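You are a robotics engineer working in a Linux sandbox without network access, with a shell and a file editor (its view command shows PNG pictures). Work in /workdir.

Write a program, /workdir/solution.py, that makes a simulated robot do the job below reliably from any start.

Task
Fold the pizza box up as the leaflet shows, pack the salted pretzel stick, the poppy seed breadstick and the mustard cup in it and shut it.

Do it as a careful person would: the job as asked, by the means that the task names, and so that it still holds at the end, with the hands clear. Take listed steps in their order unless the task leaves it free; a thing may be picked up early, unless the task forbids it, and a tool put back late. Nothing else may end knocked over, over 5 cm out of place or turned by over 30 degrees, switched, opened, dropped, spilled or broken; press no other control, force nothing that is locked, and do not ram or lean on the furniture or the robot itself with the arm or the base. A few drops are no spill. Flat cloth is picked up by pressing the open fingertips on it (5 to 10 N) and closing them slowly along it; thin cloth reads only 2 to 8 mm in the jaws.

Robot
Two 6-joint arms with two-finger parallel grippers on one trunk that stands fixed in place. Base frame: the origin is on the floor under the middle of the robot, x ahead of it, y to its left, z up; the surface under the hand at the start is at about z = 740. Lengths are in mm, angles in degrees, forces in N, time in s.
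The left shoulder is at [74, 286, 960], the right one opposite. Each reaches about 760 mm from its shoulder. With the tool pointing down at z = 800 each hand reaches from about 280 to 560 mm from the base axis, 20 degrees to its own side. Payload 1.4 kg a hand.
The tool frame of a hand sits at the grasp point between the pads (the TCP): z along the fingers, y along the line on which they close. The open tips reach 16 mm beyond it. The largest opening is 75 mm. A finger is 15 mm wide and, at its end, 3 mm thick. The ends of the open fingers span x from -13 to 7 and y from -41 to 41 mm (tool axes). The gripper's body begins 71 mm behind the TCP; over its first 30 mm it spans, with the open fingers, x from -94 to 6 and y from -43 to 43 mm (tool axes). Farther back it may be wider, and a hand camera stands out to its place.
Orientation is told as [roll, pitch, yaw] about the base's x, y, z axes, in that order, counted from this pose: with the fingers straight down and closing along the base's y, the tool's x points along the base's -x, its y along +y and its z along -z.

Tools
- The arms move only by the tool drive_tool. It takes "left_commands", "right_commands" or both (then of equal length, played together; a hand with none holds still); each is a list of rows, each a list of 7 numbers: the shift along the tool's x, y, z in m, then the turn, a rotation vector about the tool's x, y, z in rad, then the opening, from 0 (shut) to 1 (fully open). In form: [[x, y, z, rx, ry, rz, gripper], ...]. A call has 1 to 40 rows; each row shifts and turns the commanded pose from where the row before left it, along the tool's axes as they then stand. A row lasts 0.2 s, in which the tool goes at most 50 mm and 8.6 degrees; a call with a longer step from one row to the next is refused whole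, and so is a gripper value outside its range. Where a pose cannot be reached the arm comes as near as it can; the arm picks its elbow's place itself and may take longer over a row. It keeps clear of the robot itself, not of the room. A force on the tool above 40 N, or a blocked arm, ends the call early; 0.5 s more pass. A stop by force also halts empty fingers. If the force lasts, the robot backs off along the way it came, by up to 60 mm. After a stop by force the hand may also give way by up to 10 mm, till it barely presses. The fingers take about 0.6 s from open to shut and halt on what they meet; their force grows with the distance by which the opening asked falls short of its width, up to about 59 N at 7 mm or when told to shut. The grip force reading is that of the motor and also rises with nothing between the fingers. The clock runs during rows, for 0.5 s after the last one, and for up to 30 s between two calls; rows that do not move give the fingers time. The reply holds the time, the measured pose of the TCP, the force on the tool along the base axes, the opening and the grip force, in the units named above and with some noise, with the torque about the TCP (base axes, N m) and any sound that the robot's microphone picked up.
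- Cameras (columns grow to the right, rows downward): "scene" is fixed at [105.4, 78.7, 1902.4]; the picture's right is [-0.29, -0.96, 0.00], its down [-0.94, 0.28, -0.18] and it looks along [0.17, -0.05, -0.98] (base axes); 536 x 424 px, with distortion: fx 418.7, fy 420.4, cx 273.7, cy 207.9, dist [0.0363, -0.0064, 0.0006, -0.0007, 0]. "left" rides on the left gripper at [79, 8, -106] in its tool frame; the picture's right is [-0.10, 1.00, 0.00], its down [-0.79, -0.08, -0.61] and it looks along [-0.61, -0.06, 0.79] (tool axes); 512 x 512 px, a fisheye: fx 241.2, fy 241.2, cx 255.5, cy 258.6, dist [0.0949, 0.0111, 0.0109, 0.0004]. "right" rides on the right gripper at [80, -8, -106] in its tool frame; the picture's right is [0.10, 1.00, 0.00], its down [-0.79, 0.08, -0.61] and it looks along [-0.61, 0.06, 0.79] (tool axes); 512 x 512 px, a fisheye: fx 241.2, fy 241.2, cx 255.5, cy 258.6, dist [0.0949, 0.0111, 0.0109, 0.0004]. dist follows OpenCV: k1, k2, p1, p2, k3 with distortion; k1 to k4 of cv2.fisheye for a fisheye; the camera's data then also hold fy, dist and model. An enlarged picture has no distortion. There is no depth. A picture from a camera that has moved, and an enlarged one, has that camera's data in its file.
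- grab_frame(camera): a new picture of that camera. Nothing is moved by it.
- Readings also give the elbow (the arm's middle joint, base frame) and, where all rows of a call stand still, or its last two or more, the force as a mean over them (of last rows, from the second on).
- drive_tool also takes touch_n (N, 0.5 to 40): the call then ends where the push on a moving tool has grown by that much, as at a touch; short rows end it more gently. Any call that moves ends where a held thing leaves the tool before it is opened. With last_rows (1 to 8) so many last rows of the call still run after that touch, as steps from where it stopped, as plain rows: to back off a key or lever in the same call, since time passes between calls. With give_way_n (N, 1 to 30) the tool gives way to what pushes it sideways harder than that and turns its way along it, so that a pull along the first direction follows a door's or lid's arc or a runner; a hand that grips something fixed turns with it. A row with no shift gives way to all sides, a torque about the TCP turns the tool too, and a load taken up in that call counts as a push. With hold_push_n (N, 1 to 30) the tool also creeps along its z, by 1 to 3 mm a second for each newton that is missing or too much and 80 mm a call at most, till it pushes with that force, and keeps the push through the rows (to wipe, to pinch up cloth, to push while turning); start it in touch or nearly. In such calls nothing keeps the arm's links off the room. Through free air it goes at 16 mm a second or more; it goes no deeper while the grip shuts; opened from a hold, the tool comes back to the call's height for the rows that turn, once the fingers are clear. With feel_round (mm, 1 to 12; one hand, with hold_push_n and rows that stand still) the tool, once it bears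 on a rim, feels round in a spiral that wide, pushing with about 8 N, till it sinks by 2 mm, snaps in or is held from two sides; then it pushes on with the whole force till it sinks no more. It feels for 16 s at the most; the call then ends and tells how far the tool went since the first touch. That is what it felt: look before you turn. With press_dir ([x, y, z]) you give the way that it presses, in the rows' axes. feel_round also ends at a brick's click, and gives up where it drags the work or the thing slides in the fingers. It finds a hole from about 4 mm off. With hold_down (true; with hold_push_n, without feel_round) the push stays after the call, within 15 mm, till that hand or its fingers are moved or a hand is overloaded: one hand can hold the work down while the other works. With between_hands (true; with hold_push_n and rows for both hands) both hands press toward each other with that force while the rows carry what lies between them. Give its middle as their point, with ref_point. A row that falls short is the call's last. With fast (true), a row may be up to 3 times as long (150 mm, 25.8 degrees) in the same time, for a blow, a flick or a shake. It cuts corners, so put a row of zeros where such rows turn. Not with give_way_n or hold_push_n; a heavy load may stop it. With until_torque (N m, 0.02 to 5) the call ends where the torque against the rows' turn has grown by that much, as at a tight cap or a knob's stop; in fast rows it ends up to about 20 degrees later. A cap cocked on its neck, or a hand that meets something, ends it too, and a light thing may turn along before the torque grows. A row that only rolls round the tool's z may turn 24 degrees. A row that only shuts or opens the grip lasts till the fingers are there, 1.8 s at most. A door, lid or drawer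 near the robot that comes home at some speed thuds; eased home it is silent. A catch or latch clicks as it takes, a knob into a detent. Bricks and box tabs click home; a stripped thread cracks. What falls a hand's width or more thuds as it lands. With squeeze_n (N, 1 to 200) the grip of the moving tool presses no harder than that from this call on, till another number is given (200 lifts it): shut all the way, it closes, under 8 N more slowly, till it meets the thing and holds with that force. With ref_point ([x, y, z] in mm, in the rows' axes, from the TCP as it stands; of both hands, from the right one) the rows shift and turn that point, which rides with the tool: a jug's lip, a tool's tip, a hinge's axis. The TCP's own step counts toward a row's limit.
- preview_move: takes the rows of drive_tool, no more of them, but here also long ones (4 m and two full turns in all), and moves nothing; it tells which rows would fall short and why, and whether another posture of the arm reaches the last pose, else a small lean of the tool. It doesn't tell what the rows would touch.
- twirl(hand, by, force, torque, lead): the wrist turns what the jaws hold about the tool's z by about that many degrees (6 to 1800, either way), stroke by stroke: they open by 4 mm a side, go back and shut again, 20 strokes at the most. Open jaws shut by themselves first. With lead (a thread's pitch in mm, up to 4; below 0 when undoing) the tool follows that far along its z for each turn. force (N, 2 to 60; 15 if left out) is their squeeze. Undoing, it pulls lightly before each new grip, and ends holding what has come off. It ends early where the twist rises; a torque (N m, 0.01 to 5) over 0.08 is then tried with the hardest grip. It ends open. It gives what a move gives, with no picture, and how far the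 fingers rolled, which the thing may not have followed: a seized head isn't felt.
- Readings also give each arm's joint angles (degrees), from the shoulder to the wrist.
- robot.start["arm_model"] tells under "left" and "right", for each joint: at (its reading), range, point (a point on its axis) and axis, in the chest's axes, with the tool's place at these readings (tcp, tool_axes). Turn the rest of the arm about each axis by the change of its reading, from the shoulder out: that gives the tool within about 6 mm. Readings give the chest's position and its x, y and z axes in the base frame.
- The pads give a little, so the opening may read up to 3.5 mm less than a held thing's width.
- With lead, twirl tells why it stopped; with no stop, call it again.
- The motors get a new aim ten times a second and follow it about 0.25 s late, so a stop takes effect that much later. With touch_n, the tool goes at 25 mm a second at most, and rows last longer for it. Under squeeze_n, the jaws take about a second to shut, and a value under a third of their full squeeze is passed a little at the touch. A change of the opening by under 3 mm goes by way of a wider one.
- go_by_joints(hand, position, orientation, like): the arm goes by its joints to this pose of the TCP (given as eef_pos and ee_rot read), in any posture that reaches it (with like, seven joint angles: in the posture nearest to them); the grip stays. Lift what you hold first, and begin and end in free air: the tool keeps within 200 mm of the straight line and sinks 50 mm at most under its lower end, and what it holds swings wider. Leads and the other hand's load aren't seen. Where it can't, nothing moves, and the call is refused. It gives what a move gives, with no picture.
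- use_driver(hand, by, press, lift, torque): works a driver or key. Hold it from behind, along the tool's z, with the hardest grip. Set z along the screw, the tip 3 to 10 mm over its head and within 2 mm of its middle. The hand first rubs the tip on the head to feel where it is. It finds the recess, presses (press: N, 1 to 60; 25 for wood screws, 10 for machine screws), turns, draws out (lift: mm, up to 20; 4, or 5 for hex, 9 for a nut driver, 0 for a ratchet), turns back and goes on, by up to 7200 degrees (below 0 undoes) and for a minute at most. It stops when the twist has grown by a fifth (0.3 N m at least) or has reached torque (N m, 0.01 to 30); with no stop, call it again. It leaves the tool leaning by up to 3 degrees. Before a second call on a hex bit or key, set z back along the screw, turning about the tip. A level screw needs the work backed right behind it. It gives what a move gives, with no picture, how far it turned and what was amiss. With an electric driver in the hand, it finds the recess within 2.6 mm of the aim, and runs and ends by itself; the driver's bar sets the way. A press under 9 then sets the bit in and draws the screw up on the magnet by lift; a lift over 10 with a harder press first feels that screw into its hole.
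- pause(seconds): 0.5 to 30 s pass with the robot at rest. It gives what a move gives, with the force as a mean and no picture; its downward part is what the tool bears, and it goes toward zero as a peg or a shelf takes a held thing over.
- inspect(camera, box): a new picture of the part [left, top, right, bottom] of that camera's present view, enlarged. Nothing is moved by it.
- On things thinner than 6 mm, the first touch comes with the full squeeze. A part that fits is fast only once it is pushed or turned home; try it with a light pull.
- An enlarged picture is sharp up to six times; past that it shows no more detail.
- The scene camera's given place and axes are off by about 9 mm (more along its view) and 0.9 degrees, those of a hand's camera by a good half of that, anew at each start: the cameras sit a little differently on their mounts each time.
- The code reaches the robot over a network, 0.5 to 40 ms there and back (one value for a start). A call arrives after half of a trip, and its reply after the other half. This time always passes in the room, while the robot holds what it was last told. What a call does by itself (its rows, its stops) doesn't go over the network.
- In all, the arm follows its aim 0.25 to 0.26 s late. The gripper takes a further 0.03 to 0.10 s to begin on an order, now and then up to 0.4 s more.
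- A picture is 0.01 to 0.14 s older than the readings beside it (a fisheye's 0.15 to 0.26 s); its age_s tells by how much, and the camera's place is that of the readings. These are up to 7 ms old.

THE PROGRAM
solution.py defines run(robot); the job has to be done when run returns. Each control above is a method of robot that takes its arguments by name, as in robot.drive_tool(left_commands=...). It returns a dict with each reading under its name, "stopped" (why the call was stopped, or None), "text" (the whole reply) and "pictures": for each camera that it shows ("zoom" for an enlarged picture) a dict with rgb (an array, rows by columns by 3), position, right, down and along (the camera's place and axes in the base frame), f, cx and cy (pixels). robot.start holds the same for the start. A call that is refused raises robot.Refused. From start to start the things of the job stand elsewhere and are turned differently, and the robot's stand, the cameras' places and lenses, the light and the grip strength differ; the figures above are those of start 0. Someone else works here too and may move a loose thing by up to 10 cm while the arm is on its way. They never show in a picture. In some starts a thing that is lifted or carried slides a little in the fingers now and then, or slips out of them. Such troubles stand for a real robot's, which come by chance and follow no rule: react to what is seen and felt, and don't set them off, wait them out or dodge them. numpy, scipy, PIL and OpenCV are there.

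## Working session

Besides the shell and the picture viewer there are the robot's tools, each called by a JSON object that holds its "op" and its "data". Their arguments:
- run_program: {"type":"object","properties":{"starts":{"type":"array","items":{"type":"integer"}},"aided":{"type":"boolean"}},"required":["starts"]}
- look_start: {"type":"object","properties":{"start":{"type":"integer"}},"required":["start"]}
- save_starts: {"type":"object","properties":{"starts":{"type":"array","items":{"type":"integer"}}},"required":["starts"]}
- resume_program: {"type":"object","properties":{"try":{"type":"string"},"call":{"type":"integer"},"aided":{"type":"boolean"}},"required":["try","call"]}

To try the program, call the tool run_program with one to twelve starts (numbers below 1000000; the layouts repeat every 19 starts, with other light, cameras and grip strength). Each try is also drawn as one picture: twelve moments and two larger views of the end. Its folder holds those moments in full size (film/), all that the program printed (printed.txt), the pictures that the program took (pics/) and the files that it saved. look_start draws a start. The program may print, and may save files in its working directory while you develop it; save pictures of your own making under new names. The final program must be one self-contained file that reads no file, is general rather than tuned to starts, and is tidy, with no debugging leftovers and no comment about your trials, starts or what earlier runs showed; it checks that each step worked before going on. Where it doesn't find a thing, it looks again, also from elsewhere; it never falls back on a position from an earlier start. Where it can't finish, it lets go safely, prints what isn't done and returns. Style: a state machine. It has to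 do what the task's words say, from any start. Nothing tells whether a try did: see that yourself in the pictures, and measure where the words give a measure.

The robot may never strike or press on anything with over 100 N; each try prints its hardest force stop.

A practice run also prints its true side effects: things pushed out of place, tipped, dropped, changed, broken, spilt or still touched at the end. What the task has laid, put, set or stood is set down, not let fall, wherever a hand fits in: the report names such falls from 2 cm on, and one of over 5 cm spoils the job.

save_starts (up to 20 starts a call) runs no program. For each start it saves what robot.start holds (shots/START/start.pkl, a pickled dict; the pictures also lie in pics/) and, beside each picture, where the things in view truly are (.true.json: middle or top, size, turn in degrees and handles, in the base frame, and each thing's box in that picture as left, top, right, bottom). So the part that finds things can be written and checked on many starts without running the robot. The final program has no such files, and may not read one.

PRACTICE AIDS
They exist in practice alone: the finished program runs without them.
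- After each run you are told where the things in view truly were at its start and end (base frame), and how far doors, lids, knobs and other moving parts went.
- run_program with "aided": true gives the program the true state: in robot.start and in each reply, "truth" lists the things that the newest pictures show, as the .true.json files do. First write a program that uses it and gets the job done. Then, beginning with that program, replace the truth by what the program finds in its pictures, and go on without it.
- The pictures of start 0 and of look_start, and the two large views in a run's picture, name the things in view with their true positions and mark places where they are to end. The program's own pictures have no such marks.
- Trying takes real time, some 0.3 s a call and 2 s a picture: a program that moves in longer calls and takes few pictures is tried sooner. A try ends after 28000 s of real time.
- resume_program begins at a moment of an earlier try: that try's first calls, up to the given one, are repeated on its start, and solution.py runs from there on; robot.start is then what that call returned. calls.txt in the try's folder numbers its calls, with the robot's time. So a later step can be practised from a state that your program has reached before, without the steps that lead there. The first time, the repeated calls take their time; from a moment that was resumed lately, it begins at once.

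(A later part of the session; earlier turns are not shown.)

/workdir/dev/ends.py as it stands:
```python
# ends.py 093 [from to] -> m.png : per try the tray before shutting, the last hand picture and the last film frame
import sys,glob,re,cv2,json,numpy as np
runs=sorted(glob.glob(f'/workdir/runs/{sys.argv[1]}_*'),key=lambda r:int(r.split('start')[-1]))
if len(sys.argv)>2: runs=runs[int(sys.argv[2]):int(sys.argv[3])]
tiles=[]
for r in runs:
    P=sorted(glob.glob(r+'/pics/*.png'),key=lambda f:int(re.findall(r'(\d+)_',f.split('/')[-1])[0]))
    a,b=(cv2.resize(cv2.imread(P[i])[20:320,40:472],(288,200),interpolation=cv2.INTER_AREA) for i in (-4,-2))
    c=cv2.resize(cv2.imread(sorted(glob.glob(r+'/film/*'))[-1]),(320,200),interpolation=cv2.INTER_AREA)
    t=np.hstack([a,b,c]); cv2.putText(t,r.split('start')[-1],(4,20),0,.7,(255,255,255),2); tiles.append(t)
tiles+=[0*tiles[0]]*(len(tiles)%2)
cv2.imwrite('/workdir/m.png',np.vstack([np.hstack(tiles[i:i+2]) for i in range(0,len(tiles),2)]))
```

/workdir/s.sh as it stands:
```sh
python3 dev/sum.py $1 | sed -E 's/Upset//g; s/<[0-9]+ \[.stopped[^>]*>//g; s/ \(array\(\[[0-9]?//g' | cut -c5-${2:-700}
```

{"op": "run_program", "data": {"starts": [75,76,77,78,79,80,81,82,84,88], "aided": true}}

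```text
start 75: the program ran to its end; ended at 772 s after 601 calls; force stops 0; side effects: none; picture: runs/105_start75/film.png
truly, at the start (base frame, mm): pizza box middle [414.0, -17.0, 741.0], turned 6.0 degrees; salted pretzel stick middle [548.0, -458.0, 766.0], turned 154.0 degrees; pizza box inside top [413.0, -15.0, 743.0], turned 6.0 degrees; poppy seed breadstick middle [581.0, -396.0, 766.0], turned 149.0 degrees; mustard cup middle [546.0, 460.0, 755.0], turned -28.0 degrees; pizza box left back ear middle [279.0, 97.0, 741.0], turned to 0.0 degrees (shut 90.0, open 0.0); pizza box left side middle [292.0, -29.0, 741.0], turned to 0.0 degrees (shut 90.0, open 0.0); pizza box back wall middle [401.0, 110.0, 741.0], turned to -0.0 degrees (shut 90.0, open 0.0); pizza box left lid wing middle [276.0, 224.0, 741.0], turned to 0.0 degrees (shut 90.0, open 0.0); pizza box left front ear middle [305.0, -156.0, 741.0], turned to -0.0 degrees (shut 90.0, open 0.0); pizza box lid middle [388.0, 231.0, 741.0], turned to 0.0 degrees (shut 90.0, open 0.0); pizza box front wall middle [426.0, -143.0, 741.0], turned to -0.0 degrees (shut 90.0, open 0.0); pizza box right back ear middle [522.0, 122.0, 741.0], turned to 0.0 degrees (shut 90.0, open 0.0); pizza box right side middle [535.0, -4.0, 741.0], turned to 0.0 degrees (shut 90.0, open 0.0); pizza box wall top middle [429.0, -172.0, 741.0], turned to -0.0 degrees (shut 90.0, open 0.0); pizza box inner wall middle [432.0, -200.0, 741.0], turned to 0.0 degrees (shut 90.0, open 0.0)
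truly, at the end (base frame, mm): pizza box middle [387.0, -55.0, 741.0], turned -4.0 degrees; pizza box inside top [387.0, -53.0, 743.0], turned -4.0 degrees; pizza box wall top middle [380.0, -153.0, 793.0], turned to 85.3 degrees (shut 90.0, open 0.0); pizza box left front ear middle [313.0, -148.0, 767.0], turned to 89.6 degrees (shut 90.0, open 0.0); white serving board middle [564.0, -428.0, 746.0], turned 62.0 degrees; pizza box front wall middle [380.0, -156.0, 767.0], turned to 89.5 degrees (shut 90.0, open 0.0); pizza box inner wall middle [380.0, -149.0, 768.0], turned to 93.9 degrees (shut 90.0, open 0.0)
truly, parts that move: pizza box left back ear turns from 90 (shut) to 0 (open) degrees: 0 at the start, -4 to 156.2 on the way, 89.5 at the end; pizza box left side turns from 90 (shut) to 0 (open) degrees: 0 at the start, 0 to 136.6 on the way, 89.6 at the end; pizza box back wall turns from 90 (shut) to 0 (open) degrees: -0 at the start, -3.4 to 90.5 on the way, 87.6 at the end; pizza box left lid wing turns from 90 (shut) to 0 (open) degrees: 0 at the start, 0 to 148.5 on the way, 88 at the end; pizza box left front ear turns from 90 (shut) to 0 (open) degrees: -0 at the start, -4.1 to 140 on the way, 89.6 at the end; pizza box lid turns from 90 (shut) to 0 (open) degrees: 0 at the start, -2.1 to 94.4 on the way, 94.3 at the end; pizza box front wall turns from 90 (shut) to 0 (open) degrees: -0 at the start, -0 to 92.8 on the way, 89.5 at the end; pizza box right back ear turns from 90 (shut) to 0 (open) degrees: 0 at the start, -7.3 to 161.9 on the way, 89.5 at the end
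dict_values([1, 6, 4, 4, 2, 3, 2, 4, 2]) t 772 cpu 53 clicks 2

start 76: the program ran to its end; ended at 834 s after 631 calls; force stops 0; side effects: none; picture: runs/105_start76/film.png
truly, at the start (base frame, mm): pizza box middle [384.0, -91.0, 741.0], turned -15.0 degrees; salted pretzel stick middle [489.0, -443.0, 766.0], turned -85.0 degrees; pizza box inside top [385.0, -90.0, 743.0], turned -15.0 degrees; poppy seed breadstick middle [420.0, -447.0, 766.0], turned -90.0 degrees; mustard cup middle [282.0, 421.0, 755.0], turned -100.0 degrees; pizza box left back ear middle [298.0, 62.0, 741.0], turned to 0.0 degrees (shut 90.0, open 0.0); pizza box left side middle [266.0, -60.0, 741.0], turned to 0.0 degrees (shut 90.0, open 0.0); pizza box back wall middle [416.0, 32.0, 741.0], turned to -0.0 degrees (shut 90.0, open 0.0); pizza box left lid wing middle [340.0, 182.0, 741.0], turned to 0.0 degrees (shut 90.0, open 0.0); pizza box inner wall middle [338.0, -270.0, 741.0], turned to 0.0 degrees (shut 90.0, open 0.0); pizza box wall top middle [345.0, -242.0, 741.0], turned to -0.0 degrees (shut 90.0, open 0.0); pizza box front wall middle [352.0, -214.0, 741.0], turned to -0.0 degrees (shut 90.0, open 0.0); pizza box left front ear middle [234.0, -184.0, 741.0], turned to -0.0 degrees (shut 90.0, open 0.0); pizza box lid middle [447.0, 150.0, 741.0], turned to 0.0 degrees (shut 90.0, open 0.0); pizza box right front ear middle [470.0, -245.0, 741.0], turned to -0.0 degrees (shut 90.0, open 0.0); pizza box right back ear middle [534.0, 1.0, 741.0], turned to 0.0 degrees (shut 90.0, open 0.0)
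truly, at the end (base frame, mm): pizza box middle [377.0, -56.0, 741.0], turned -4.0 degrees; pizza box inside top [377.0, -54.0, 743.0], turned -4.0 degrees; white serving board middle [454.0, -445.0, 746.0], turned -177.0 degrees; pizza box wall top middle [370.0, -154.0, 793.0], turned to 90.0 degrees (shut 90.0, open 0.0); pizza box front wall middle [369.0, -157.0, 767.0], turned to 89.4 degrees (shut 90.0, open 0.0); pizza box inner wall middle [370.0, -150.0, 767.0], turned to 89.3 degrees (shut 90.0, open 0.0); pizza box lid flap middle [370.0, -146.0, 772.0], turned to 87.2 degrees (shut 90.0, open 0.0)
truly, parts that move: pizza box left back ear turns from 90 (shut) to 0 (open) degrees: 0 at the start, -2.6 to 157.6 on the way, 89.5 at the end; pizza box left side turns from 90 (shut) to 0 (open) degrees: 0 at the start, 0 to 135.8 on the way, 89.3 at the end; pizza box back wall turns from 90 (shut) to 0 (open) degrees: -0 at the start, -3.4 to 90.6 on the way, 87.5 at the end; pizza box left lid wing turns from 90 (shut) to 0 (open) degrees: 0 at the start, -0.1 to 150 on the way, 88.2 at the end; pizza box inner wall turns from 90 (shut) to 0 (open) degrees: 0 at the start, 0 to 108.4 on the way, 89.3 at the end; pizza box wall top turns from 90 (shut) to 0 (open) degrees: -0 at the start, -0 to 101.7 on the way, 90 at the end; pizza box front wall turns from 90 (shut) to 0 (open) degrees: -0 at the start, -0 to 92.1 on the way, 89.4 at the end; pizza box left front ear turns from 90 (shut) to 0 (open) degrees: -0 at the start, -2.7 to 135.7 on the way, 89.6 at the end
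dict_values([1, 8, 4, 4, 2, 3, 2, 4, 2]) t 834 cpu 53 clicks 2

start 77: the program ran to its end; ended at 854 s after 699 calls; force stops 0; side effects: none; picture: runs/105_start77/film.png
truly, at the start (base frame, mm): pizza box middle [328.0, -178.0, 741.0], turned 3.0 degrees; salted pretzel stick middle [377.0, -477.0, 766.0], turned 18.0 degrees; pizza box inside top [328.0, -176.0, 743.0], turned 3.0 degrees; poppy seed breadstick middle [396.0, -544.0, 766.0], turned 13.0 degrees; mustard cup middle [423.0, 388.0, 755.0], turned -149.0 degrees; pizza box back wall middle [322.0, -51.0, 741.0], turned to -0.0 degrees (shut 90.0, open 0.0); pizza box left back ear middle [201.0, -57.0, 741.0], turned to 0.0 degrees (shut 90.0, open 0.0); pizza box lid middle [317.0, 71.0, 741.0], turned to 0.0 degrees (shut 90.0, open 0.0); pizza box left lid wing middle [204.0, 69.0, 741.0], turned to 0.0 degrees (shut 90.0, open 0.0); pizza box right back ear middle [444.0, -45.0, 741.0], turned to 0.0 degrees (shut 90.0, open 0.0); pizza box right lid wing middle [429.0, 80.0, 741.0], turned to 0.0 degrees (shut 90.0, open 0.0); pizza box left side middle [206.0, -184.0, 741.0], turned to 0.0 degrees (shut 90.0, open 0.0); pizza box lid flap middle [311.0, 189.0, 741.0], turned to 0.0 degrees (shut 90.0, open 0.0); white serving board middle [386.0, -511.0, 746.0], turned -74.0 degrees; pizza box right side middle [451.0, -172.0, 741.0], turned to 0.0 degrees (shut 90.0, open 0.0); pizza box inner wall middle [337.0, -362.0, 741.0], turned to 0.0 degrees (shut 90.0, open 0.0)
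truly, at the end (base frame, mm): pizza box middle [399.0, -54.0, 741.0], turned -4.0 degrees; pizza box inside top [400.0, -53.0, 743.0], turned -4.0 degrees; white serving board middle [386.0, -510.0, 746.0], turned -74.0 degrees; pizza box wall top middle [393.0, -153.0, 793.0], turned to 81.9 degrees (shut 90.0, open 0.0); pizza box front wall middle [393.0, -156.0, 767.0], turned to 89.5 degrees (shut 90.0, open 0.0); pizza box inner wall middle [393.0, -149.0, 768.0], turned to 97.2 degrees (shut 90.0, open 0.0); pizza box lid flap middle [394.0, -144.0, 771.0], turned to 87.1 degrees (shut 90.0, open 0.0)
truly, parts that move: pizza box back wall turns from 90 (shut) to 0 (open) degrees: -0 at the start, -3.4 to 90.5 on the way, 87.5 at the end; pizza box left back ear turns from 90 (shut) to 0 (open) degrees: 0 at the start, -1.9 to 154.1 on the way, 89.6 at the end; pizza box lid turns from 90 (shut) to 0 (open) degrees: 0 at the start, -2 to 92.6 on the way, 92.6 at the end; pizza box left lid wing turns from 90 (shut) to 0 (open) degrees: 0 at the start, 0 to 150.7 on the way, 88.7 at the end; pizza box right back ear turns from 90 (shut) to 0 (open) degrees: 0 at the start, -10.9 to 165.6 on the way, 89.6 at the end; pizza box right lid wing turns from 90 (shut) to 0 (open) degrees: 0 at the start, -0.5 to 150.8 on the way, 88.7 at the end; pizza box left side turns from 90 (shut) to 0 (open) degrees: 0 at the start, 0 to 135.3 on the way, 89.3 at the end; pizza box lid flap turns from 90 (shut) to 0 (open) degrees: 0 at the start, -20.8 to 120.3 on the way, 87.1 at the end
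UPSET 334 stopped in row 10 (left hand): the held thing left the tool; the commanded pose is now the
dict_values([1, 8, 3, 5, 2, 3, 2, 4, 2]) t 854 cpu 55 clicks 2

start 78: the program ran to its end; ended at 790 s after 625 calls; force stops 0; side effects: none; picture: runs/105_start78/film.png
truly, at the start (base frame, mm): pizza box middle [516.0, -2.0, 741.0], turned 11.0 degrees; salted pretzel stick middle [402.0, -337.0, 766.0], turned 35.0 degrees; pizza box inside top [515.0, -1.0, 743.0], turned 11.0 degrees; poppy seed breadstick middle [440.0, -396.0, 766.0], turned 30.0 degrees; mustard cup middle [508.0, 462.0, 755.0], turned -117.0 degrees; pizza box left back ear middle [372.0, 100.0, 741.0], turned to 0.0 degrees (shut 90.0, open 0.0); pizza box left front ear middle [419.0, -150.0, 741.0], turned to -0.0 degrees (shut 90.0, open 0.0); pizza box left lid wing middle [359.0, 225.0, 741.0], turned to 0.0 degrees (shut 90.0, open 0.0); pizza box left side middle [395.0, -25.0, 741.0], turned to 0.0 degrees (shut 90.0, open 0.0); pizza box back wall middle [492.0, 123.0, 741.0], turned to -0.0 degrees (shut 90.0, open 0.0); white serving board middle [421.0, -367.0, 746.0], turned -57.0 degrees; pizza box lid middle [470.0, 243.0, 741.0], turned to 0.0 degrees (shut 90.0, open 0.0); pizza box wall top middle [544.0, -156.0, 741.0], turned to -0.0 degrees (shut 90.0, open 0.0); pizza box inner wall middle [550.0, -184.0, 741.0], turned to 0.0 degrees (shut 90.0, open 0.0); pizza box front wall middle [539.0, -128.0, 741.0], turned to -0.0 degrees (shut 90.0, open 0.0); pizza box lid flap middle [448.0, 358.0, 741.0], turned to 0.0 degrees (shut 90.0, open 0.0)
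truly, at the end (base frame, mm): pizza box middle [376.0, -60.0, 741.0], turned -5.0 degrees; pizza box inside top [376.0, -58.0, 743.0], turned -5.0 degrees; white serving board middle [420.0, -365.0, 746.0], turned -57.0 degrees; pizza box wall top middle [368.0, -158.0, 793.0], turned to 89.9 degrees (shut 90.0, open 0.0); pizza box front wall middle [368.0, -161.0, 767.0], turned to 89.4 degrees (shut 90.0, open 0.0); pizza box inner wall middle [368.0, -154.0, 767.0], turned to 89.4 degrees (shut 90.0, open 0.0)
truly, parts that move: pizza box left back ear turns from 90 (shut) to 0 (open) degrees: 0 at the start, -4.5 to 153.3 on the way, 89.5 at the end; pizza box left front ear turns from 90 (shut) to 0 (open) degrees: -0 at the start, -4.5 to 139.9 on the way, 89.6 at the end; pizza box left lid wing turns from 90 (shut) to 0 (open) degrees: 0 at the start, 0 to 150.2 on the way, 88.1 at the end; pizza box left side turns from 90 (shut) to 0 (open) degrees: 0 at the start, 0 to 136.8 on the way, 89.6 at the end; pizza box back wall turns from 90 (shut) to 0 (open) degrees: -0 at the start, -3.5 to 90.5 on the way, 87.6 at the end; pizza box lid turns from 90 (shut) to 0 (open) degrees: 0 at the start, -2 to 94.4 on the way, 94.3 at the end; pizza box wall top turns from 90 (shut) to 0 (open) degrees: -0 at the start, -0 to 99.4 on the way, 89.9 at the end; pizza box inner wall turns from 90 (shut) to 0 (open) degrees: 0 at the start, -2.3 to 110 on the way, 89.4 at the end
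dict_values([1, 7, 4, 5, 2, 3, 2, 4, 2]) t 790 cpu 53 clicks 2

start 79: the program ran to its end; ended at 757 s after 615 calls; force stops 0; side effects: none; picture: runs/105_start79/film.png
truly, at the start (base frame, mm): pizza box middle [342.0, -55.0, 741.0], turned 10.0 degrees; salted pretzel stick middle [351.0, -489.0, 766.0], turned -177.0 degrees; pizza box inside top [342.0, -53.0, 743.0], turned 10.0 degrees; poppy seed breadstick middle [349.0, -419.0, 766.0], turned 178.0 degrees; mustard cup middle [303.0, 441.0, 755.0], turned -153.0 degrees; pizza box inner wall middle [374.0, -236.0, 741.0], turned to 0.0 degrees (shut 90.0, open 0.0); pizza box wall top middle [369.0, -209.0, 741.0], turned to -0.0 degrees (shut 90.0, open 0.0); pizza box front wall middle [364.0, -180.0, 741.0], turned to -0.0 degrees (shut 90.0, open 0.0); pizza box left back ear middle [200.0, 49.0, 741.0], turned to 0.0 degrees (shut 90.0, open 0.0); pizza box back wall middle [320.0, 71.0, 741.0], turned to -0.0 degrees (shut 90.0, open 0.0); pizza box left front ear middle [244.0, -201.0, 741.0], turned to -0.0 degrees (shut 90.0, open 0.0); pizza box right front ear middle [484.0, -159.0, 741.0], turned to -0.0 degrees (shut 90.0, open 0.0); pizza box left side middle [222.0, -76.0, 741.0], turned to 0.0 degrees (shut 90.0, open 0.0); white serving board middle [350.0, -454.0, 746.0], turned 91.0 degrees; pizza box left lid wing middle [188.0, 175.0, 741.0], turned to 0.0 degrees (shut 90.0, open 0.0); pizza box lid middle [299.0, 191.0, 741.0], turned to 0.0 degrees (shut 90.0, open 0.0)
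truly, at the end (base frame, mm): pizza box middle [371.0, -48.0, 741.0], turned -3.0 degrees; pizza box inside top [371.0, -46.0, 743.0], turned -3.0 degrees; white serving board middle [350.0, -454.0, 746.0], turned 91.0 degrees; pizza box wall top middle [366.0, -146.0, 793.0], turned to 85.7 degrees (shut 90.0, open 0.0); pizza box front wall middle [366.0, -150.0, 767.0], turned to 89.4 degrees (shut 90.0, open 0.0); pizza box inner wall middle [367.0, -143.0, 768.0], turned to 93.5 degrees (shut 90.0, open 0.0); pizza box lid flap middle [367.0, -138.0, 772.0], turned to 87.5 degrees (shut 90.0, open 0.0)
truly, parts that move: pizza box inner wall turns from 90 (shut) to 0 (open) degrees: 0 at the start, 0 to 111.6 on the way, 93.5 at the end; pizza box wall top turns from 90 (shut) to 0 (open) degrees: -0 at the start, -0 to 97.2 on the way, 85.7 at the end; pizza box front wall turns from 90 (shut) to 0 (open) degrees: -0 at the start, -0 to 92.6 on the way, 89.4 at the end; pizza box left back ear turns from 90 (shut) to 0 (open) degrees: 0 at the start, -4.1 to 153.8 on the way, 89.5 at the end; pizza box back wall turns from 90 (shut) to 0 (open) degrees: -0 at the start, -3.3 to 90.5 on the way, 87.5 at the end; pizza box left front ear turns from 90 (shut) to 0 (open) degrees: -0 at the start, -4.1 to 142.2 on the way, 89.6 at the end; pizza box right front ear turns from 90 (shut) to 0 (open) degrees: -0 at the start, -6.3 to 146.4 on the way, 89.6 at the end; pizza box left side turns from 90 (shut) to 0 (open) degrees: 0 at the start, 0 to 136.6 on the way, 89.2 at the end
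UPSET 252 stopped in row 8 (left hand): the held thing left the tool; the commanded pose is now the 
dict_values([1, 6, 3, 5, 2, 3, 2, 4, 2]) t 757 cpu 51 clicks 2

start 80: the program ran to its end; ended at 853 s after 673 calls; force stops 0; side effects: none; picture: runs/105_start80/film.png
truly, at the start (base frame, mm): pizza box middle [390.0, -101.0, 741.0], turned 3.0 degrees; salted pretzel stick middle [427.0, -523.0, 766.0], turned -149.0 degrees; pizza box inside top [390.0, -100.0, 743.0], turned 3.0 degrees; poppy seed breadstick middle [393.0, -461.0, 766.0], turned -154.0 degrees; mustard cup middle [472.0, 352.0, 755.0], turned 97.0 degrees; pizza box inner wall middle [400.0, -286.0, 741.0], turned to 0.0 degrees (shut 90.0, open 0.0); pizza box wall top middle [399.0, -257.0, 741.0], turned to -0.0 degrees (shut 90.0, open 0.0); pizza box front wall middle [397.0, -228.0, 741.0], turned to -0.0 degrees (shut 90.0, open 0.0); pizza box lid flap middle [371.0, 265.0, 741.0], turned to 0.0 degrees (shut 90.0, open 0.0); pizza box left front ear middle [275.0, -235.0, 741.0], turned to -0.0 degrees (shut 90.0, open 0.0); white serving board middle [410.0, -492.0, 746.0], turned 119.0 degrees; pizza box right front ear middle [519.0, -222.0, 741.0], turned to -0.0 degrees (shut 90.0, open 0.0); pizza box left lid wing middle [265.0, 145.0, 741.0], turned to 0.0 degrees (shut 90.0, open 0.0); pizza box lid middle [377.0, 148.0, 741.0], turned to 0.0 degrees (shut 90.0, open 0.0); pizza box left side middle [268.0, -108.0, 741.0], turned to 0.0 degrees (shut 90.0, open 0.0); pizza box right lid wing middle [489.0, 157.0, 741.0], turned to 0.0 degrees (shut 90.0, open 0.0)
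truly, at the end (base frame, mm): pizza box middle [388.0, -50.0, 741.0], turned -3.0 degrees; pizza box inside top [388.0, -49.0, 743.0], turned -3.0 degrees; white serving board middle [409.0, -492.0, 746.0], turned 119.0 degrees; pizza box wall top middle [382.0, -149.0, 793.0], turned to 87.5 degrees (shut 90.0, open 0.0); pizza box left front ear middle [315.0, -145.0, 767.0], turned to 89.6 degrees (shut 90.0, open 0.0); pizza box front wall middle [382.0, -152.0, 767.0], turned to 89.4 degrees (shut 90.0, open 0.0); pizza box inner wall middle [383.0, -145.0, 768.0], turned to 91.7 degrees (shut 90.0, open 0.0); pizza box lid flap middle [383.0, -140.0, 765.0], turned to 85.4 degrees (shut 90.0, open 0.0)
truly, parts that move: pizza box inner wall turns from 90 (shut) to 0 (open) degrees: 0 at the start, 0 to 109.8 on the way, 91.7 at the end; pizza box wall top turns from 90 (shut) to 0 (open) degrees: -0 at the start, -0 to 97.9 on the way, 87.5 at the end; pizza box front wall turns from 90 (shut) to 0 (open) degrees: -0 at the start, -0 to 93 on the way, 89.4 at the end; pizza box lid flap turns from 90 (shut) to 0 (open) degrees: 0 at the start, -21.9 to 119.3 on the way, 85.4 at the end; pizza box left front ear turns from 90 (shut) to 0 (open) degrees: -0 at the start, -3.2 to 141.9 on the way, 89.6 at the end; pizza box right front ear turns from 90 (shut) to 0 (open) degrees: -0 at the start, -7 to 147.9 on the way, 89.6 at the end; pizza box left lid wing turns from 90 (shut) to 0 (open) degrees: 0 at the start, 0 to 150.4 on the way, 88.3 at the end; pizza box lid turns from 90 (shut) to 0 (open) degrees: 0 at the start, -2 to 94.4 on the way, 94.3 at the end
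UPSET 542 the box is in the way
dict_values([1, 7, 4, 4, 2, 3, 2, 6, 3]) t 853 cpu 57 clicks 2

start 81: the program ran to its end; ended at 800 s after 630 calls; force stops 0; side effects: none; picture: runs/105_start81/film.png
truly, at the start (base frame, mm): pizza box middle [478.0, -25.0, 741.0], turned -26.0 degrees; salted pretzel stick middle [498.0, -445.0, 766.0], turned -164.0 degrees; pizza box inside top [479.0, -23.0, 743.0], turned -26.0 degrees; poppy seed breadstick middle [481.0, -377.0, 766.0], turned -169.0 degrees; mustard cup middle [523.0, 475.0, 755.0], turned 107.0 degrees; pizza box inner wall middle [397.0, -191.0, 741.0], turned to 0.0 degrees (shut 90.0, open 0.0); pizza box left side middle [369.0, 29.0, 741.0], turned to 0.0 degrees (shut 90.0, open 0.0); pizza box wall top middle [410.0, -165.0, 741.0], turned to -0.0 degrees (shut 90.0, open 0.0); pizza box front wall middle [423.0, -139.0, 741.0], turned to -0.0 degrees (shut 90.0, open 0.0); pizza box left front ear middle [313.0, -86.0, 741.0], turned to -0.0 degrees (shut 90.0, open 0.0); pizza box left back ear middle [425.0, 143.0, 741.0], turned to 0.0 degrees (shut 90.0, open 0.0); pizza box right front ear middle [532.0, -193.0, 741.0], turned to -0.0 degrees (shut 90.0, open 0.0); pizza box back wall middle [534.0, 89.0, 741.0], turned to -0.0 degrees (shut 90.0, open 0.0); pizza box left lid wing middle [489.0, 251.0, 741.0], turned to 0.0 degrees (shut 90.0, open 0.0); white serving board middle [489.0, -411.0, 746.0], turned 104.0 degrees; pizza box right side middle [588.0, -79.0, 741.0], turned to 0.0 degrees (shut 90.0, open 0.0)
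truly, at the end (base frame, mm): pizza box middle [369.0, -58.0, 741.0], turned -5.0 degrees; pizza box inside top [369.0, -56.0, 743.0], turned -5.0 degrees; white serving board middle [490.0, -412.0, 746.0], turned 104.0 degrees; pizza box wall top middle [361.0, -156.0, 792.0], turned to 91.2 degrees (shut 90.0, open 0.0); pizza box front wall middle [361.0, -159.0, 767.0], turned to 89.5 degrees (shut 90.0, open 0.0); pizza box inner wall middle [361.0, -152.0, 767.0], turned to 88.1 degrees (shut 90.0, open 0.0); pizza box lid flap middle [362.0, -147.0, 769.0], turned to 86.6 degrees (shut 90.0, open 0.0)
truly, parts that move: pizza box inner wall turns from 90 (shut) to 0 (open) degrees: 0 at the start, -1 to 110 on the way, 88.1 at the end; pizza box left side turns from 90 (shut) to 0 (open) degrees: 0 at the start, 0 to 137 on the way, 89.4 at the end; pizza box wall top turns from 90 (shut) to 0 (open) degrees: -0 at the start, -0 to 98 on the way, 91.2 at the end; pizza box front wall turns from 90 (shut) to 0 (open) degrees: -0 at the start, -0 to 93.3 on the way, 89.5 at the end; pizza box left front ear turns from 90 (shut) to 0 (open) degrees: -0 at the start, -4.9 to 139.7 on the way, 89.6 at the end; pizza box left back ear turns from 90 (shut) to 0 (open) degrees: 0 at the start, -4.9 to 150.3 on the way, 89.4 at the end; pizza box right front ear turns from 90 (shut) to 0 (open) degrees: -0 at the start, -6.9 to 151.1 on the way, 89.6 at the end; pizza box back wall turns from 90 (shut) to 0 (open) degrees: -0 at the start, -3.4 to 90.5 on the way, 87.5 at the end
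dict_values([1, 7, 5, 4, 2, 3, 2, 4, 2]) t 800 cpu 53 clicks 2

start 82: the program ran to its end; ended at 796 s after 619 calls; force stops 0; side effects: none; picture: runs/105_start82/film.png
truly, at the start (base frame, mm): pizza box middle [475.0, -68.0, 741.0], turned 11.0 degrees; salted pretzel stick middle [445.0, -466.0, 766.0], turned -161.0 degrees; pizza box inside top [475.0, -67.0, 743.0], turned 11.0 degrees; poppy seed breadstick middle [425.0, -399.0, 766.0], turned -166.0 degrees; mustard cup middle [480.0, 383.0, 755.0], turned 0.0 degrees; pizza box left front ear middle [381.0, -218.0, 741.0], turned to -0.0 degrees (shut 90.0, open 0.0); pizza box left back ear middle [330.0, 32.0, 741.0], turned to 0.0 degrees (shut 90.0, open 0.0); pizza box left lid wing middle [315.0, 157.0, 741.0], turned to 0.0 degrees (shut 90.0, open 0.0); pizza box left side middle [355.0, -93.0, 741.0], turned to 0.0 degrees (shut 90.0, open 0.0); pizza box wall top middle [506.0, -221.0, 741.0], turned to -0.0 degrees (shut 90.0, open 0.0); pizza box front wall middle [500.0, -193.0, 741.0], turned to -0.0 degrees (shut 90.0, open 0.0); pizza box inner wall middle [512.0, -249.0, 741.0], turned to 0.0 degrees (shut 90.0, open 0.0); pizza box back wall middle [450.0, 56.0, 741.0], turned to -0.0 degrees (shut 90.0, open 0.0); pizza box lid middle [425.0, 176.0, 741.0], turned to 0.0 degrees (shut 90.0, open 0.0); white serving board middle [435.0, -433.0, 746.0], turned 107.0 degrees; pizza box lid flap middle [402.0, 291.0, 741.0], turned to 0.0 degrees (shut 90.0, open 0.0)
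truly, at the end (base frame, mm): pizza box middle [389.0, -63.0, 741.0], turned -5.0 degrees; pizza box inside top [390.0, -62.0, 743.0], turned -5.0 degrees; white serving board middle [435.0, -433.0, 746.0], turned 107.0 degrees; pizza box wall top middle [380.0, -162.0, 793.0], turned to 86.1 degrees (shut 90.0, open 0.0); pizza box front wall middle [380.0, -165.0, 767.0], turned to 89.5 degrees (shut 90.0, open 0.0); pizza box inner wall middle [381.0, -158.0, 768.0], turned to 93.1 degrees (shut 90.0, open 0.0); pizza box lid flap middle [381.0, -153.0, 770.0], turned to 87.0 degrees (shut 90.0, open 0.0)
truly, parts that move: pizza box left front ear turns from 90 (shut) to 0 (open) degrees: -0 at the start, -2.5 to 138.9 on the way, 89.6 at the end; pizza box left back ear turns from 90 (shut) to 0 (open) degrees: 0 at the start, -2.5 to 154.1 on the way, 89.6 at the end; pizza box left lid wing turns from 90 (shut) to 0 (open) degrees: 0 at the start, 0 to 150 on the way, 88.4 at the end; pizza box left side turns from 90 (shut) to 0 (open) degrees: 0 at the start, 0 to 135.7 on the way, 89.3 at the end; pizza box wall top turns from 90 (shut) to 0 (open) degrees: -0 at the start, -0 to 97.2 on the way, 86.1 at the end; pizza box front wall turns from 90 (shut) to 0 (open) degrees: -0 at the start, -0 to 92.7 on the way, 89.5 at the end; pizza box inner wall turns from 90 (shut) to 0 (open) degrees: 0 at the start, 0 to 109 on the way, 93.1 at the end; pizza box back wall turns from 90 (shut) to 0 (open) degrees: -0 at the start, -3.6 to 90.5 on the way, 87.6 at the end
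dict_values([1, 7, 4, 4, 2, 3, 2, 4, 2]) t 796 cpu 53 clicks 2

start 84: the program ran to its end; ended at 791 s after 621 calls; force stops 0; side effects: none; picture: runs/105_start84/film.png
truly, at the start (base frame, mm): pizza box middle [391.0, -22.0, 741.0], turned 10.0 degrees; salted pretzel stick middle [448.0, -367.0, 766.0], turned -16.0 degrees; pizza box inside top [391.0, -21.0, 743.0], turned 10.0 degrees; poppy seed breadstick middle [426.0, -433.0, 766.0], turned -21.0 degrees; mustard cup middle [556.0, 392.0, 755.0], turned -9.0 degrees; pizza box left front ear middle [293.0, -169.0, 741.0], turned to -0.0 degrees (shut 90.0, open 0.0); pizza box inner wall middle [423.0, -204.0, 741.0], turned to 0.0 degrees (shut 90.0, open 0.0); pizza box wall top middle [418.0, -176.0, 741.0], turned to -0.0 degrees (shut 90.0, open 0.0); pizza box front wall middle [413.0, -148.0, 741.0], turned to -0.0 degrees (shut 90.0, open 0.0); pizza box lid flap middle [328.0, 339.0, 741.0], turned to 0.0 degrees (shut 90.0, open 0.0); pizza box left side middle [271.0, -44.0, 741.0], turned to 0.0 degrees (shut 90.0, open 0.0); white serving board middle [437.0, -400.0, 746.0], turned -108.0 degrees; pizza box right front ear middle [533.0, -127.0, 741.0], turned to -0.0 degrees (shut 90.0, open 0.0); pizza box right lid wing middle [458.0, 246.0, 741.0], turned to 0.0 degrees (shut 90.0, open 0.0); pizza box lid middle [348.0, 223.0, 741.0], turned to 0.0 degrees (shut 90.0, open 0.0); pizza box left lid wing middle [237.0, 207.0, 741.0], turned to 0.0 degrees (shut 90.0, open 0.0)
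truly, at the end (base frame, mm): pizza box middle [380.0, -59.0, 741.0], turned -4.0 degrees; pizza box inside top [380.0, -58.0, 743.0], turned -4.0 degrees; white serving board middle [437.0, -400.0, 746.0], turned -108.0 degrees; pizza box wall top middle [373.0, -158.0, 793.0], turned to 88.1 degrees (shut 90.0, open 0.0); pizza box front wall middle [372.0, -161.0, 767.0], turned to 89.4 degrees (shut 90.0, open 0.0); pizza box inner wall middle [373.0, -154.0, 768.0], turned to 91.1 degrees (shut 90.0, open 0.0); pizza box lid flap middle [373.0, -149.0, 770.0], turned to 86.8 degrees (shut 90.0, open 0.0)
truly, parts that move: pizza box left front ear turns from 90 (shut) to 0 (open) degrees: -0 at the start, -3.3 to 142.1 on the way, 89.6 at the end; pizza box inner wall turns from 90 (shut) to 0 (open) degrees: 0 at the start, 0 to 110.2 on the way, 91.1 at the end; pizza box wall top turns from 90 (shut) to 0 (open) degrees: -0 at the start, -0 to 93.6 on the way, 88.1 at the end; pizza box front wall turns from 90 (shut) to 0 (open) degrees: -0 at the start, -0 to 92.8 on the way, 89.4 at the end; pizza box lid flap turns from 90 (shut) to 0 (open) degrees: 0 at the start, -24.7 to 120.5 on the way, 86.8 at the end; pizza box left side turns from 90 (shut) to 0 (open) degrees: 0 at the start, 0 to 136.2 on the way, 89.4 at the end; pizza box right front ear turns from 90 (shut) to 0 (open) degrees: -0 at the start, -6.4 to 145 on the way, 89.6 at the end; pizza box right lid wing turns from 90 (shut) to 0 (open) degrees: 0 at the start, -0.6 to 150.6 on the way, 88.3 at the end
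dict_values([1, 7, 4, 4, 2, 3, 2, 4, 2]) t 791 cpu 52 clicks 2

start 88: the program ran to its end; ended at 805 s after 623 calls; force stops 0; side effects: none; picture: runs/105_start88/film.png
truly, at the start (base frame, mm): pizza box middle [417.0, -61.0, 741.0], turned 6.0 degrees; salted pretzel stick middle [316.0, -386.0, 766.0], turned 55.0 degrees; pizza box inside top [417.0, -59.0, 743.0], turned 6.0 degrees; poppy seed breadstick middle [372.0, -429.0, 766.0], turned 50.0 degrees; mustard cup middle [230.0, 421.0, 755.0], turned 170.0 degrees; pizza box left back ear middle [283.0, 53.0, 741.0], turned to 0.0 degrees (shut 90.0, open 0.0); pizza box left front ear middle [309.0, -200.0, 741.0], turned to -0.0 degrees (shut 90.0, open 0.0); pizza box left side middle [296.0, -73.0, 741.0], turned to 0.0 degrees (shut 90.0, open 0.0); pizza box left lid wing middle [281.0, 179.0, 741.0], turned to 0.0 degrees (shut 90.0, open 0.0); pizza box back wall middle [405.0, 66.0, 741.0], turned to -0.0 degrees (shut 90.0, open 0.0); pizza box wall top middle [433.0, -217.0, 741.0], turned to -0.0 degrees (shut 90.0, open 0.0); pizza box inner wall middle [436.0, -245.0, 741.0], turned to 0.0 degrees (shut 90.0, open 0.0); pizza box front wall middle [430.0, -188.0, 741.0], turned to -0.0 degrees (shut 90.0, open 0.0); pizza box lid middle [393.0, 187.0, 741.0], turned to 0.0 degrees (shut 90.0, open 0.0); white serving board middle [344.0, -408.0, 746.0], turned -37.0 degrees; pizza box right back ear middle [526.0, 77.0, 741.0], turned to 0.0 degrees (shut 90.0, open 0.0)
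truly, at the end (base frame, mm): pizza box middle [384.0, -63.0, 741.0], turned -5.0 degrees; pizza box inside top [384.0, -61.0, 743.0], turned -5.0 degrees; white serving board middle [344.0, -408.0, 746.0], turned -37.0 degrees; pizza box wall top middle [376.0, -161.0, 793.0], turned to 88.6 degrees (shut 90.0, open 0.0); pizza box front wall middle [375.0, -165.0, 767.0], turned to 89.4 degrees (shut 90.0, open 0.0); pizza box inner wall middle [376.0, -157.0, 768.0], turned to 90.6 degrees (shut 90.0, open 0.0); pizza box lid flap middle [376.0, -153.0, 772.0], turned to 87.3 degrees (shut 90.0, open 0.0)
truly, parts that move: pizza box left back ear turns from 90 (shut) to 0 (open) degrees: 0 at the start, -2.7 to 154.9 on the way, 89.5 at the end; pizza box left front ear turns from 90 (shut) to 0 (open) degrees: -0 at the start, -2.7 to 141.8 on the way, 89.6 at the end; pizza box left side turns from 90 (shut) to 0 (open) degrees: 0 at the start, 0 to 135.8 on the way, 89.3 at the end; pizza box left lid wing turns from 90 (shut) to 0 (open) degrees: 0 at the start, 0 to 150 on the way, 88.2 at the end; pizza box back wall turns from 90 (shut) to 0 (open) degrees: -0 at the start, -3.4 to 90.5 on the way, 87.5 at the end; pizza box wall top turns from 90 (shut) to 0 (open) degrees: -0 at the start, -0 to 97.3 on the way, 88.6 at the end; pizza box inner wall turns from 90 (shut) to 0 (open) degrees: 0 at the start, 0 to 110.4 on the way, 90.6 at the end; pizza box front wall turns from 90 (shut) to 0 (open) degrees: -0 at the start, -0 to 92.4 on the way, 89.4 at the end
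dict_values([1, 7, 4, 4, 2, 3, 2, 4, 2]) t 806 cpu 51 clicks 2
```

```bash
cd /workdir; for r in runs/105_*; do echo -n "${r#runs/105_start}: "; grep -A3 "seat_tab" $r/log.txt | grep "seat_tab\|hold\|heard" | sed -E 's/^ *[0-9]+ (seat_tab|hold) [rl]\([-0-9]+ ([-0-9]+ [-0-9]+)\) L[^)]*\) F\([-0-9]+ ([-0-9]+ [-0-9]+)\)[0-9]+ w[0-9.]+ H[0-9]+/(\2)/; s/ (ns|fs|nfe|ffe|top|fw)=[0-9]+//g; s/.*heard: //; s/click/c/g' | tr '\n' ' '; echo; done | cut -c1-200; for s in 77 79; do grep -B7 -A9 UPSET runs/105_start$s/log.txt | cut -c1-140; echo; done; for s in 75 78 80 76; do grep "tuck_fla" runs/105_start$s/log.txt | tail -2 | cut -c1-140; done
```

```text
75: (-103 5) in=109 (-99 10)  (-100 10)  (-96 4) in=105 (-96 81)  c, c'] (-97 55) in=96 
76: (-103 15) in=108 (-99 13) in=103 (-100 13)  c, c'] (-96 4) in=99 box=(382, -58, 1, 0) (-97 81)  (-97 55) in=93 
77: (-103 5) in=111 (-98 7)  (-99 5) in=109 (-95 4) in=106 (-97 81) in=104 c, c'] (-96 54) in=98 
78: (-102 14) in=110 (-98 14)  (-99 14)  (-95 4) in=103 (-95 79) in=101 c, c'] (-96 56) in=90 
79: (-101 16) in=109 (-98 15) in=112 (-100 15)  (-96 3) in=102 (-97 80)  c, c'] (-98 55) in=95 
80: (-102 13) in=110 (-98 12)  (-100 12)  (-96 4) in=103 (-95 78)  c, c'] (-96 54) in=95 
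81: (-104 15) in=110 (-100 14)  (-102 15)  (-97 4) in=103 (-95 81)  c, c'] (-96 55) in=90 
82: (-102 16) in=109 (-97 13) in=105 (-99 14)  (-95 4) in=101 (-96 82)  c, c'] (-98 55) in=96 
84: (-103 13) in=110 (-98 11)  (-100 12)  (-95 4) in=107 (-95 79) in=105 c, c'] (-96 56) in=95 
88: (-106 5) in=110 (-100 9)  (-101 9)  (-97 3) in=105 (-97 81) in=103 c, c'] (-98 55) in=93 
== fold_front_wall 322 t=366
 look 326 [389.5 -62.2 3.6] ERR [-15.5 -2.4 -0.3] ffe-3 | 
 328 hold r(-7 -122 3) L(2 -2 0) F(0 0 -19)21 w0.0 
 330 crease_f l(-98 54 97) L(1 1 -1) F(0 0 -1)5 w45.1 H20 
 332 grip l(-101 55 23) L(3 0 2) F(0 2 2)1 w2.2 H20 ns=87
 !! 334 ['stopped in row 10 (left hand): the held thing left the tool; the commanded pose is now the measured one']
 334 crease_f l(-95 10 102) L(-2 -3 14) F(-9 8 28)7 w0.0 H1 ns=80
UPSET 334 Slip('stopped in row 10 (left hand): the held thing left the tool; the commanded pose is now the measured one') crease_front_wall
 338 recover r(-7 -122 3) L(-1 -1 2) F(0 -1 -9)10 w0.0 
 340 recover l(-95 8 103) L(1 0 0) F(0 0 0)1 w19.9 H12 
 342 release l(-97 11 183) L(-1 1 1) F(0 0 0)6 w19.9 H11 
 344 recover r(-7 -122 3) L(-1 0 2) F(0 -1 -9)11 w0.0 
 346 release r(-8 -152 75) L(-1 0 -2) F(0 0 -1)2 w0.0 
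== fold_front_wall 346 t=390
 look 350 [388.6 -61.7 3.9] fw=1 ERR [-15.4 -1.7 -0.1] | 
 352 hold r(-5 -124 3) L(0 0 0) F(0 0 -19)21 w0.0 
 354 crease_f l(-98 56 95) L(1 -1 0) F(0 0 0)1 w45.1 H19 

== fold_front_wall 240 t=290
 look 244 [389.8 -60.9 2.8] ERR [8.8 -10.9 -1.5] | 
 246 hold r(-6 -122 5) L(1 -2 -2) F(0 0 -19)20 w0.0 
 248 crease_f l(-100 53 95) L(2 2 1) F(0 0 0)1 w44.5 H20 
 250 grip l(-100 55 23) L(3 0 2) F(0 1 2)2 w2.0 H21 ns=87
 !! 252 ['stopped in row 8 (left hand): the held thing left the tool; the commanded pose is now the measured one']
 252 crease_f l(-97 14 101) L(0 -7 16) F(-7 2 33)2 w0.0 H1 ns=81
UPSET 252 Slip('stopped in row 8 (left hand): the held thing left the tool; the commanded pose is now the measured one') crease_front_wall
 256 recover r(-6 -121 5) L(0 -1 0) F(0 0 -10)13 w0.7 
 258 recover l(-97 12 103) L(0 0 0) F(0 0 0)1 w20.1 H13 
 260 release l(-98 14 183) L(-2 0 0) F(0 0 0)2 w20.1 H13 
 262 recover r(-6 -121 5) L(0 -1 0) F(0 0 -10)13 w0.7 
 264 release r(-7 -150 76) L(-1 -1 -2) F(0 0 0)2 w0.0 
== fold_front_wall 264 t=313
 look 268 [389.3 -59.7 3.1] fw=0 ERR [8.7 -10.3 -1.6] | 
 270 hold r(-7 -122 5) L(2 -2 -2) F(0 0 -19)20 w0.0 
 272 crease_f l(-99 55 97) L(1 0 -1) F(0 0 -1)4 w45.1 H20 

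 588 tuck_fla r(1 -73 64) L(-1 -3 1) F(0 2 0)3 w35.6 H10 lid=85
 590 tuck_fla r(2 -90 48) L(-2 -6 7) F(0 -1 -7)8 w31.5 H9 lid=94 flap=85
 612 tuck_fla r(-2 -73 65) L(2 -2 0) F(0 2 -1)7 w34.8 H9 lid=86 flap=104
 614 tuck_fla r(0 -89 48) L(0 -7 7) F(0 -1 -6)10 w31.1 H7 bw=88 lid=94 flap=85
 660 tuck_fla r(-3 -73 64) L(3 -3 0) F(0 1 0)4 w35.4 H11 
 662 tuck_fla r(-1 -90 47) L(1 -7 8) F(0 -2 -5)10 w32.0 H9 flap=86 lid=94
 618 tuck_fla r(-1 -74 64) L(1 -2 1) F(0 2 0)2 w35.5 H10 lid=85
 620 tuck_fla r(2 -94 54) L(-2 -3 1) F(0 0 -9)12 w31.8 H9 nbe=89 lid=92 fbe=89 flap=87
```

```bash
cd /workdir && for r in runs/087_* runs/092_* runs/105_*; do grep "tuck_fla" $r/log.txt | tail -1 | sed -E 's/^ *[0-9]+ tuck_fla [rl]\([-0-9]+ ([-0-9]+ [-0-9]+)\).*(lid=[0-9]+).*/\1 \2/' | cut -c1-30; done | sort | tr '\n' ';'; echo; sh s.sh 105 420; python3 dev/ends.py 105
```

```text
-89 48 lid=94;-90 47 lid=94;-90 48 lid=94;-91 54 lid=92;-92 47 lid=94;-92 53 lid=92;-92 53 lid=93;-92 53 lid=93;-92 53 lid=93;-92 54 lid=93;-92 54 lid=93;-92 54 lid=93;-92 55 lid=92;-93 52 lid=93;-93 52 lid=93;-93 53 lid=93;-94 54 lid=92;-95 54 lid=92;-95 55 lid=92;-95 55 lid=92;-95 56 lid=92;-96 53 lid=92;-96 54 lid=92;-96 54 lid=92;-96 54 lid=92;-96 55 lid=92;-99 54 lid=93;UPSET 741 Upset('the flap does;
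start75 surve sides+++++ ears+++ front++ cc+ back_+ wings++ flap+ pack+++ shut+ (599 [0 1 0] nW-10 flap-18 fW-27) END top=84 in=95 bw=88 lid=94 flap=85 nW=88 fW=89
start76 surve sides+++++++ ears+++ front++ cc+ back_+ wings (423 [-4 1 0] )++ flap+ pack+++ shut+ (629 [-1 0 0] fW-28) END top=91 in=89 bw=89 lid=92 flap=87 nW=89 fW=89
start77 surve sides+++++++ ears++ front  <334 Slip('stopped in row 10 (left hand): the held thing left the>+++ cc+ back_+ wings++ flap+ pack+++ shut+ END top=82 in=98 bw=88 lid=92 flap=87 nW=89 fW=89
start78 surve sides++++++ ears+++ front+++ cc+ back_+ wings++ flap+ pack+++ shut+ (623 [-1 2 0] nW-11 flap-20 fW-26) END top=90 in=90 bw=88 lid=94 flap=85 nW=89 fW=89
start79 surve sides+++++ ears++ front  <252 Slip('stopped in row 8 (left hand): the held thing left the >+++ cc+ back_+ wings++ flap+ pack+++ shut+ (613 [-1 1 0] nW-10 flap-21 fW-28) END top=86 in=93 bw=88 lid=92 flap=87 nW=89 fW=89
start80 surve sides++++++ ears+++ front++ cc+ back_+ wings++ flap+ pack++ <542 ('the box is in the way') seek>+++ shut++ (671 [0 1 0] flap-19 nW-10 fW-27) END top=88 in=93 bw=88 lid=94 flap=86 nW=89 fW=89
start81 surve sides++++++ ears++++ front++ (329 [2 2 0] top+8 fw-8) cc+ back_+ wings++ flap+ pack+++ shut+ (628 [0 0 0] nW-10 fW-27 flap-11) END top=90 in=89 bw=88 lid=93 flap=87 nW=89 fW=89
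start82 surve sides++++++ ears+++ front++ cc+ back_+ wings++ flap+ pack+++ shut+ END top=85 in=94 bw=88 lid=93 flap=87 nW=89 fW=89
start84 surve sides++++++ ears+++ front++ cc+ back_+ wings++ flap+ pack+++ shut+ (619 [ 0 -1 0] nW-10) END top=88 in=90 bw=88 lid=93 flap=87 nW=88 fW=89
start88 surve sides++++++ ears+++ front++  cc+ back_+ wings++ flap+ pack+++ shut+ END top=90 in=91 bw=88 lid=92 flap=87 nW=89 fW=89
```

```bash
cd /workdir && grep -n "97, 55" src/*.py && grep -n "def tuck_flap" -A 60 src/*.py | head -100
```

```text
src/g_hands.py:616:        self.persist([box.goal(vec(0, -97, 55), rx(tilt) @ -Z, -X, 32, -Y, force=-Z * press)
src/g_hands.py:590:    def tuck_flap(self, first):
src/g_hands.py-591-        """Forks the edge of the lid at this angle, bends the flap inside the front wall and presses the lid shut."""
src/g_hands.py-592-        box, front, rear = self.box, self.front, self.rear
src/g_hands.py-593-        folded = box.angles['flap']
src/g_hands.py-594-
src/g_hands.py-595-        def astride(lid, flap=folded, back=0, slack=0, ahead=0, **how):
src/g_hands.py-596-            state = box.folded({'back wall': 90, 'lid': lid, 'flap': flap})
src/g_hands.py-597-            (_, out, down), (hinge, along, inward) = state.hinge('lid'), state.hinge('flap')
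src/g_hands.py-598-            upper = hinge - out * 26 - down * 1.5
src/g_hands.py-599-            lower = hinge + along * np.interp(flap, (90, 106), (31, 27)) - inward * 1.5
src/g_hands.py-600-            fingers, force = rx(-90) @ unit(upper - lower), down * .5 - out * (flap - folded) * .105
src/g_hands.py-601-            return box.goal((upper + lower) / 2 - fingers * back - Y * ahead, fingers, -X, norm(upper - lower) + slack,
src/g_hands.py-602-                            force=force * (back == 0), **how)
src/g_hands.py-603-
src/g_hands.py-604-        approach = (astride(first, back=60, slack=15, ahead=60), astride(first, back=50, slack=15),
src/g_hands.py-605-                    astride(first, back=8, slack=10, step=12), astride(AJAR, back=4, slack=6, step=8))
src/g_hands.py-606-        self.move({front: [*map(front.within_reach, approach), astride(AJAR, step=4)]})
src/g_hands.py-607-        if rear not in self.pressing:
src/g_hands.py-608-            self.release(rear, 25 * Z)
src/g_hands.py-609-            self.hold(rear, vec(0, 97.5, 57), vec(.1, -.5, -1), 8)
src/g_hands.py-610-        for name in 'flap', *WINGS:
src/g_hands.py-611-            self.expect(name, 87, 15, 93)
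src/g_hands.py-612-        for stage in TUCK:
src/g_hands.py-613-            self.persist([astride(*angles) for angles in stage])
src/g_hands.py-614-        if front.lag()[2] < -11:
src/g_hands.py-615-            raise Upset('the flap does not go in')
src/g_hands.py-616-        self.persist([box.goal(vec(0, -97, 55), rx(tilt) @ -Z, -X, 32, -Y, force=-Z * press)
src/g_hands.py-617-                      for tilt, press in ((40, 1), (20, 2), (0, 4), (0, 10))])
src/g_hands.py-618-        self.box = box.folded({'back wall': 88, 'lid': 92, 'flap': 87})
src/g_hands.py-619-        self.release(rear)
src/g_hands.py-620-        self.wait(7)
src/g_hands.py-621-        self.release(front)
src/g_hands.py-622-
src/g_hands.py-623-
```

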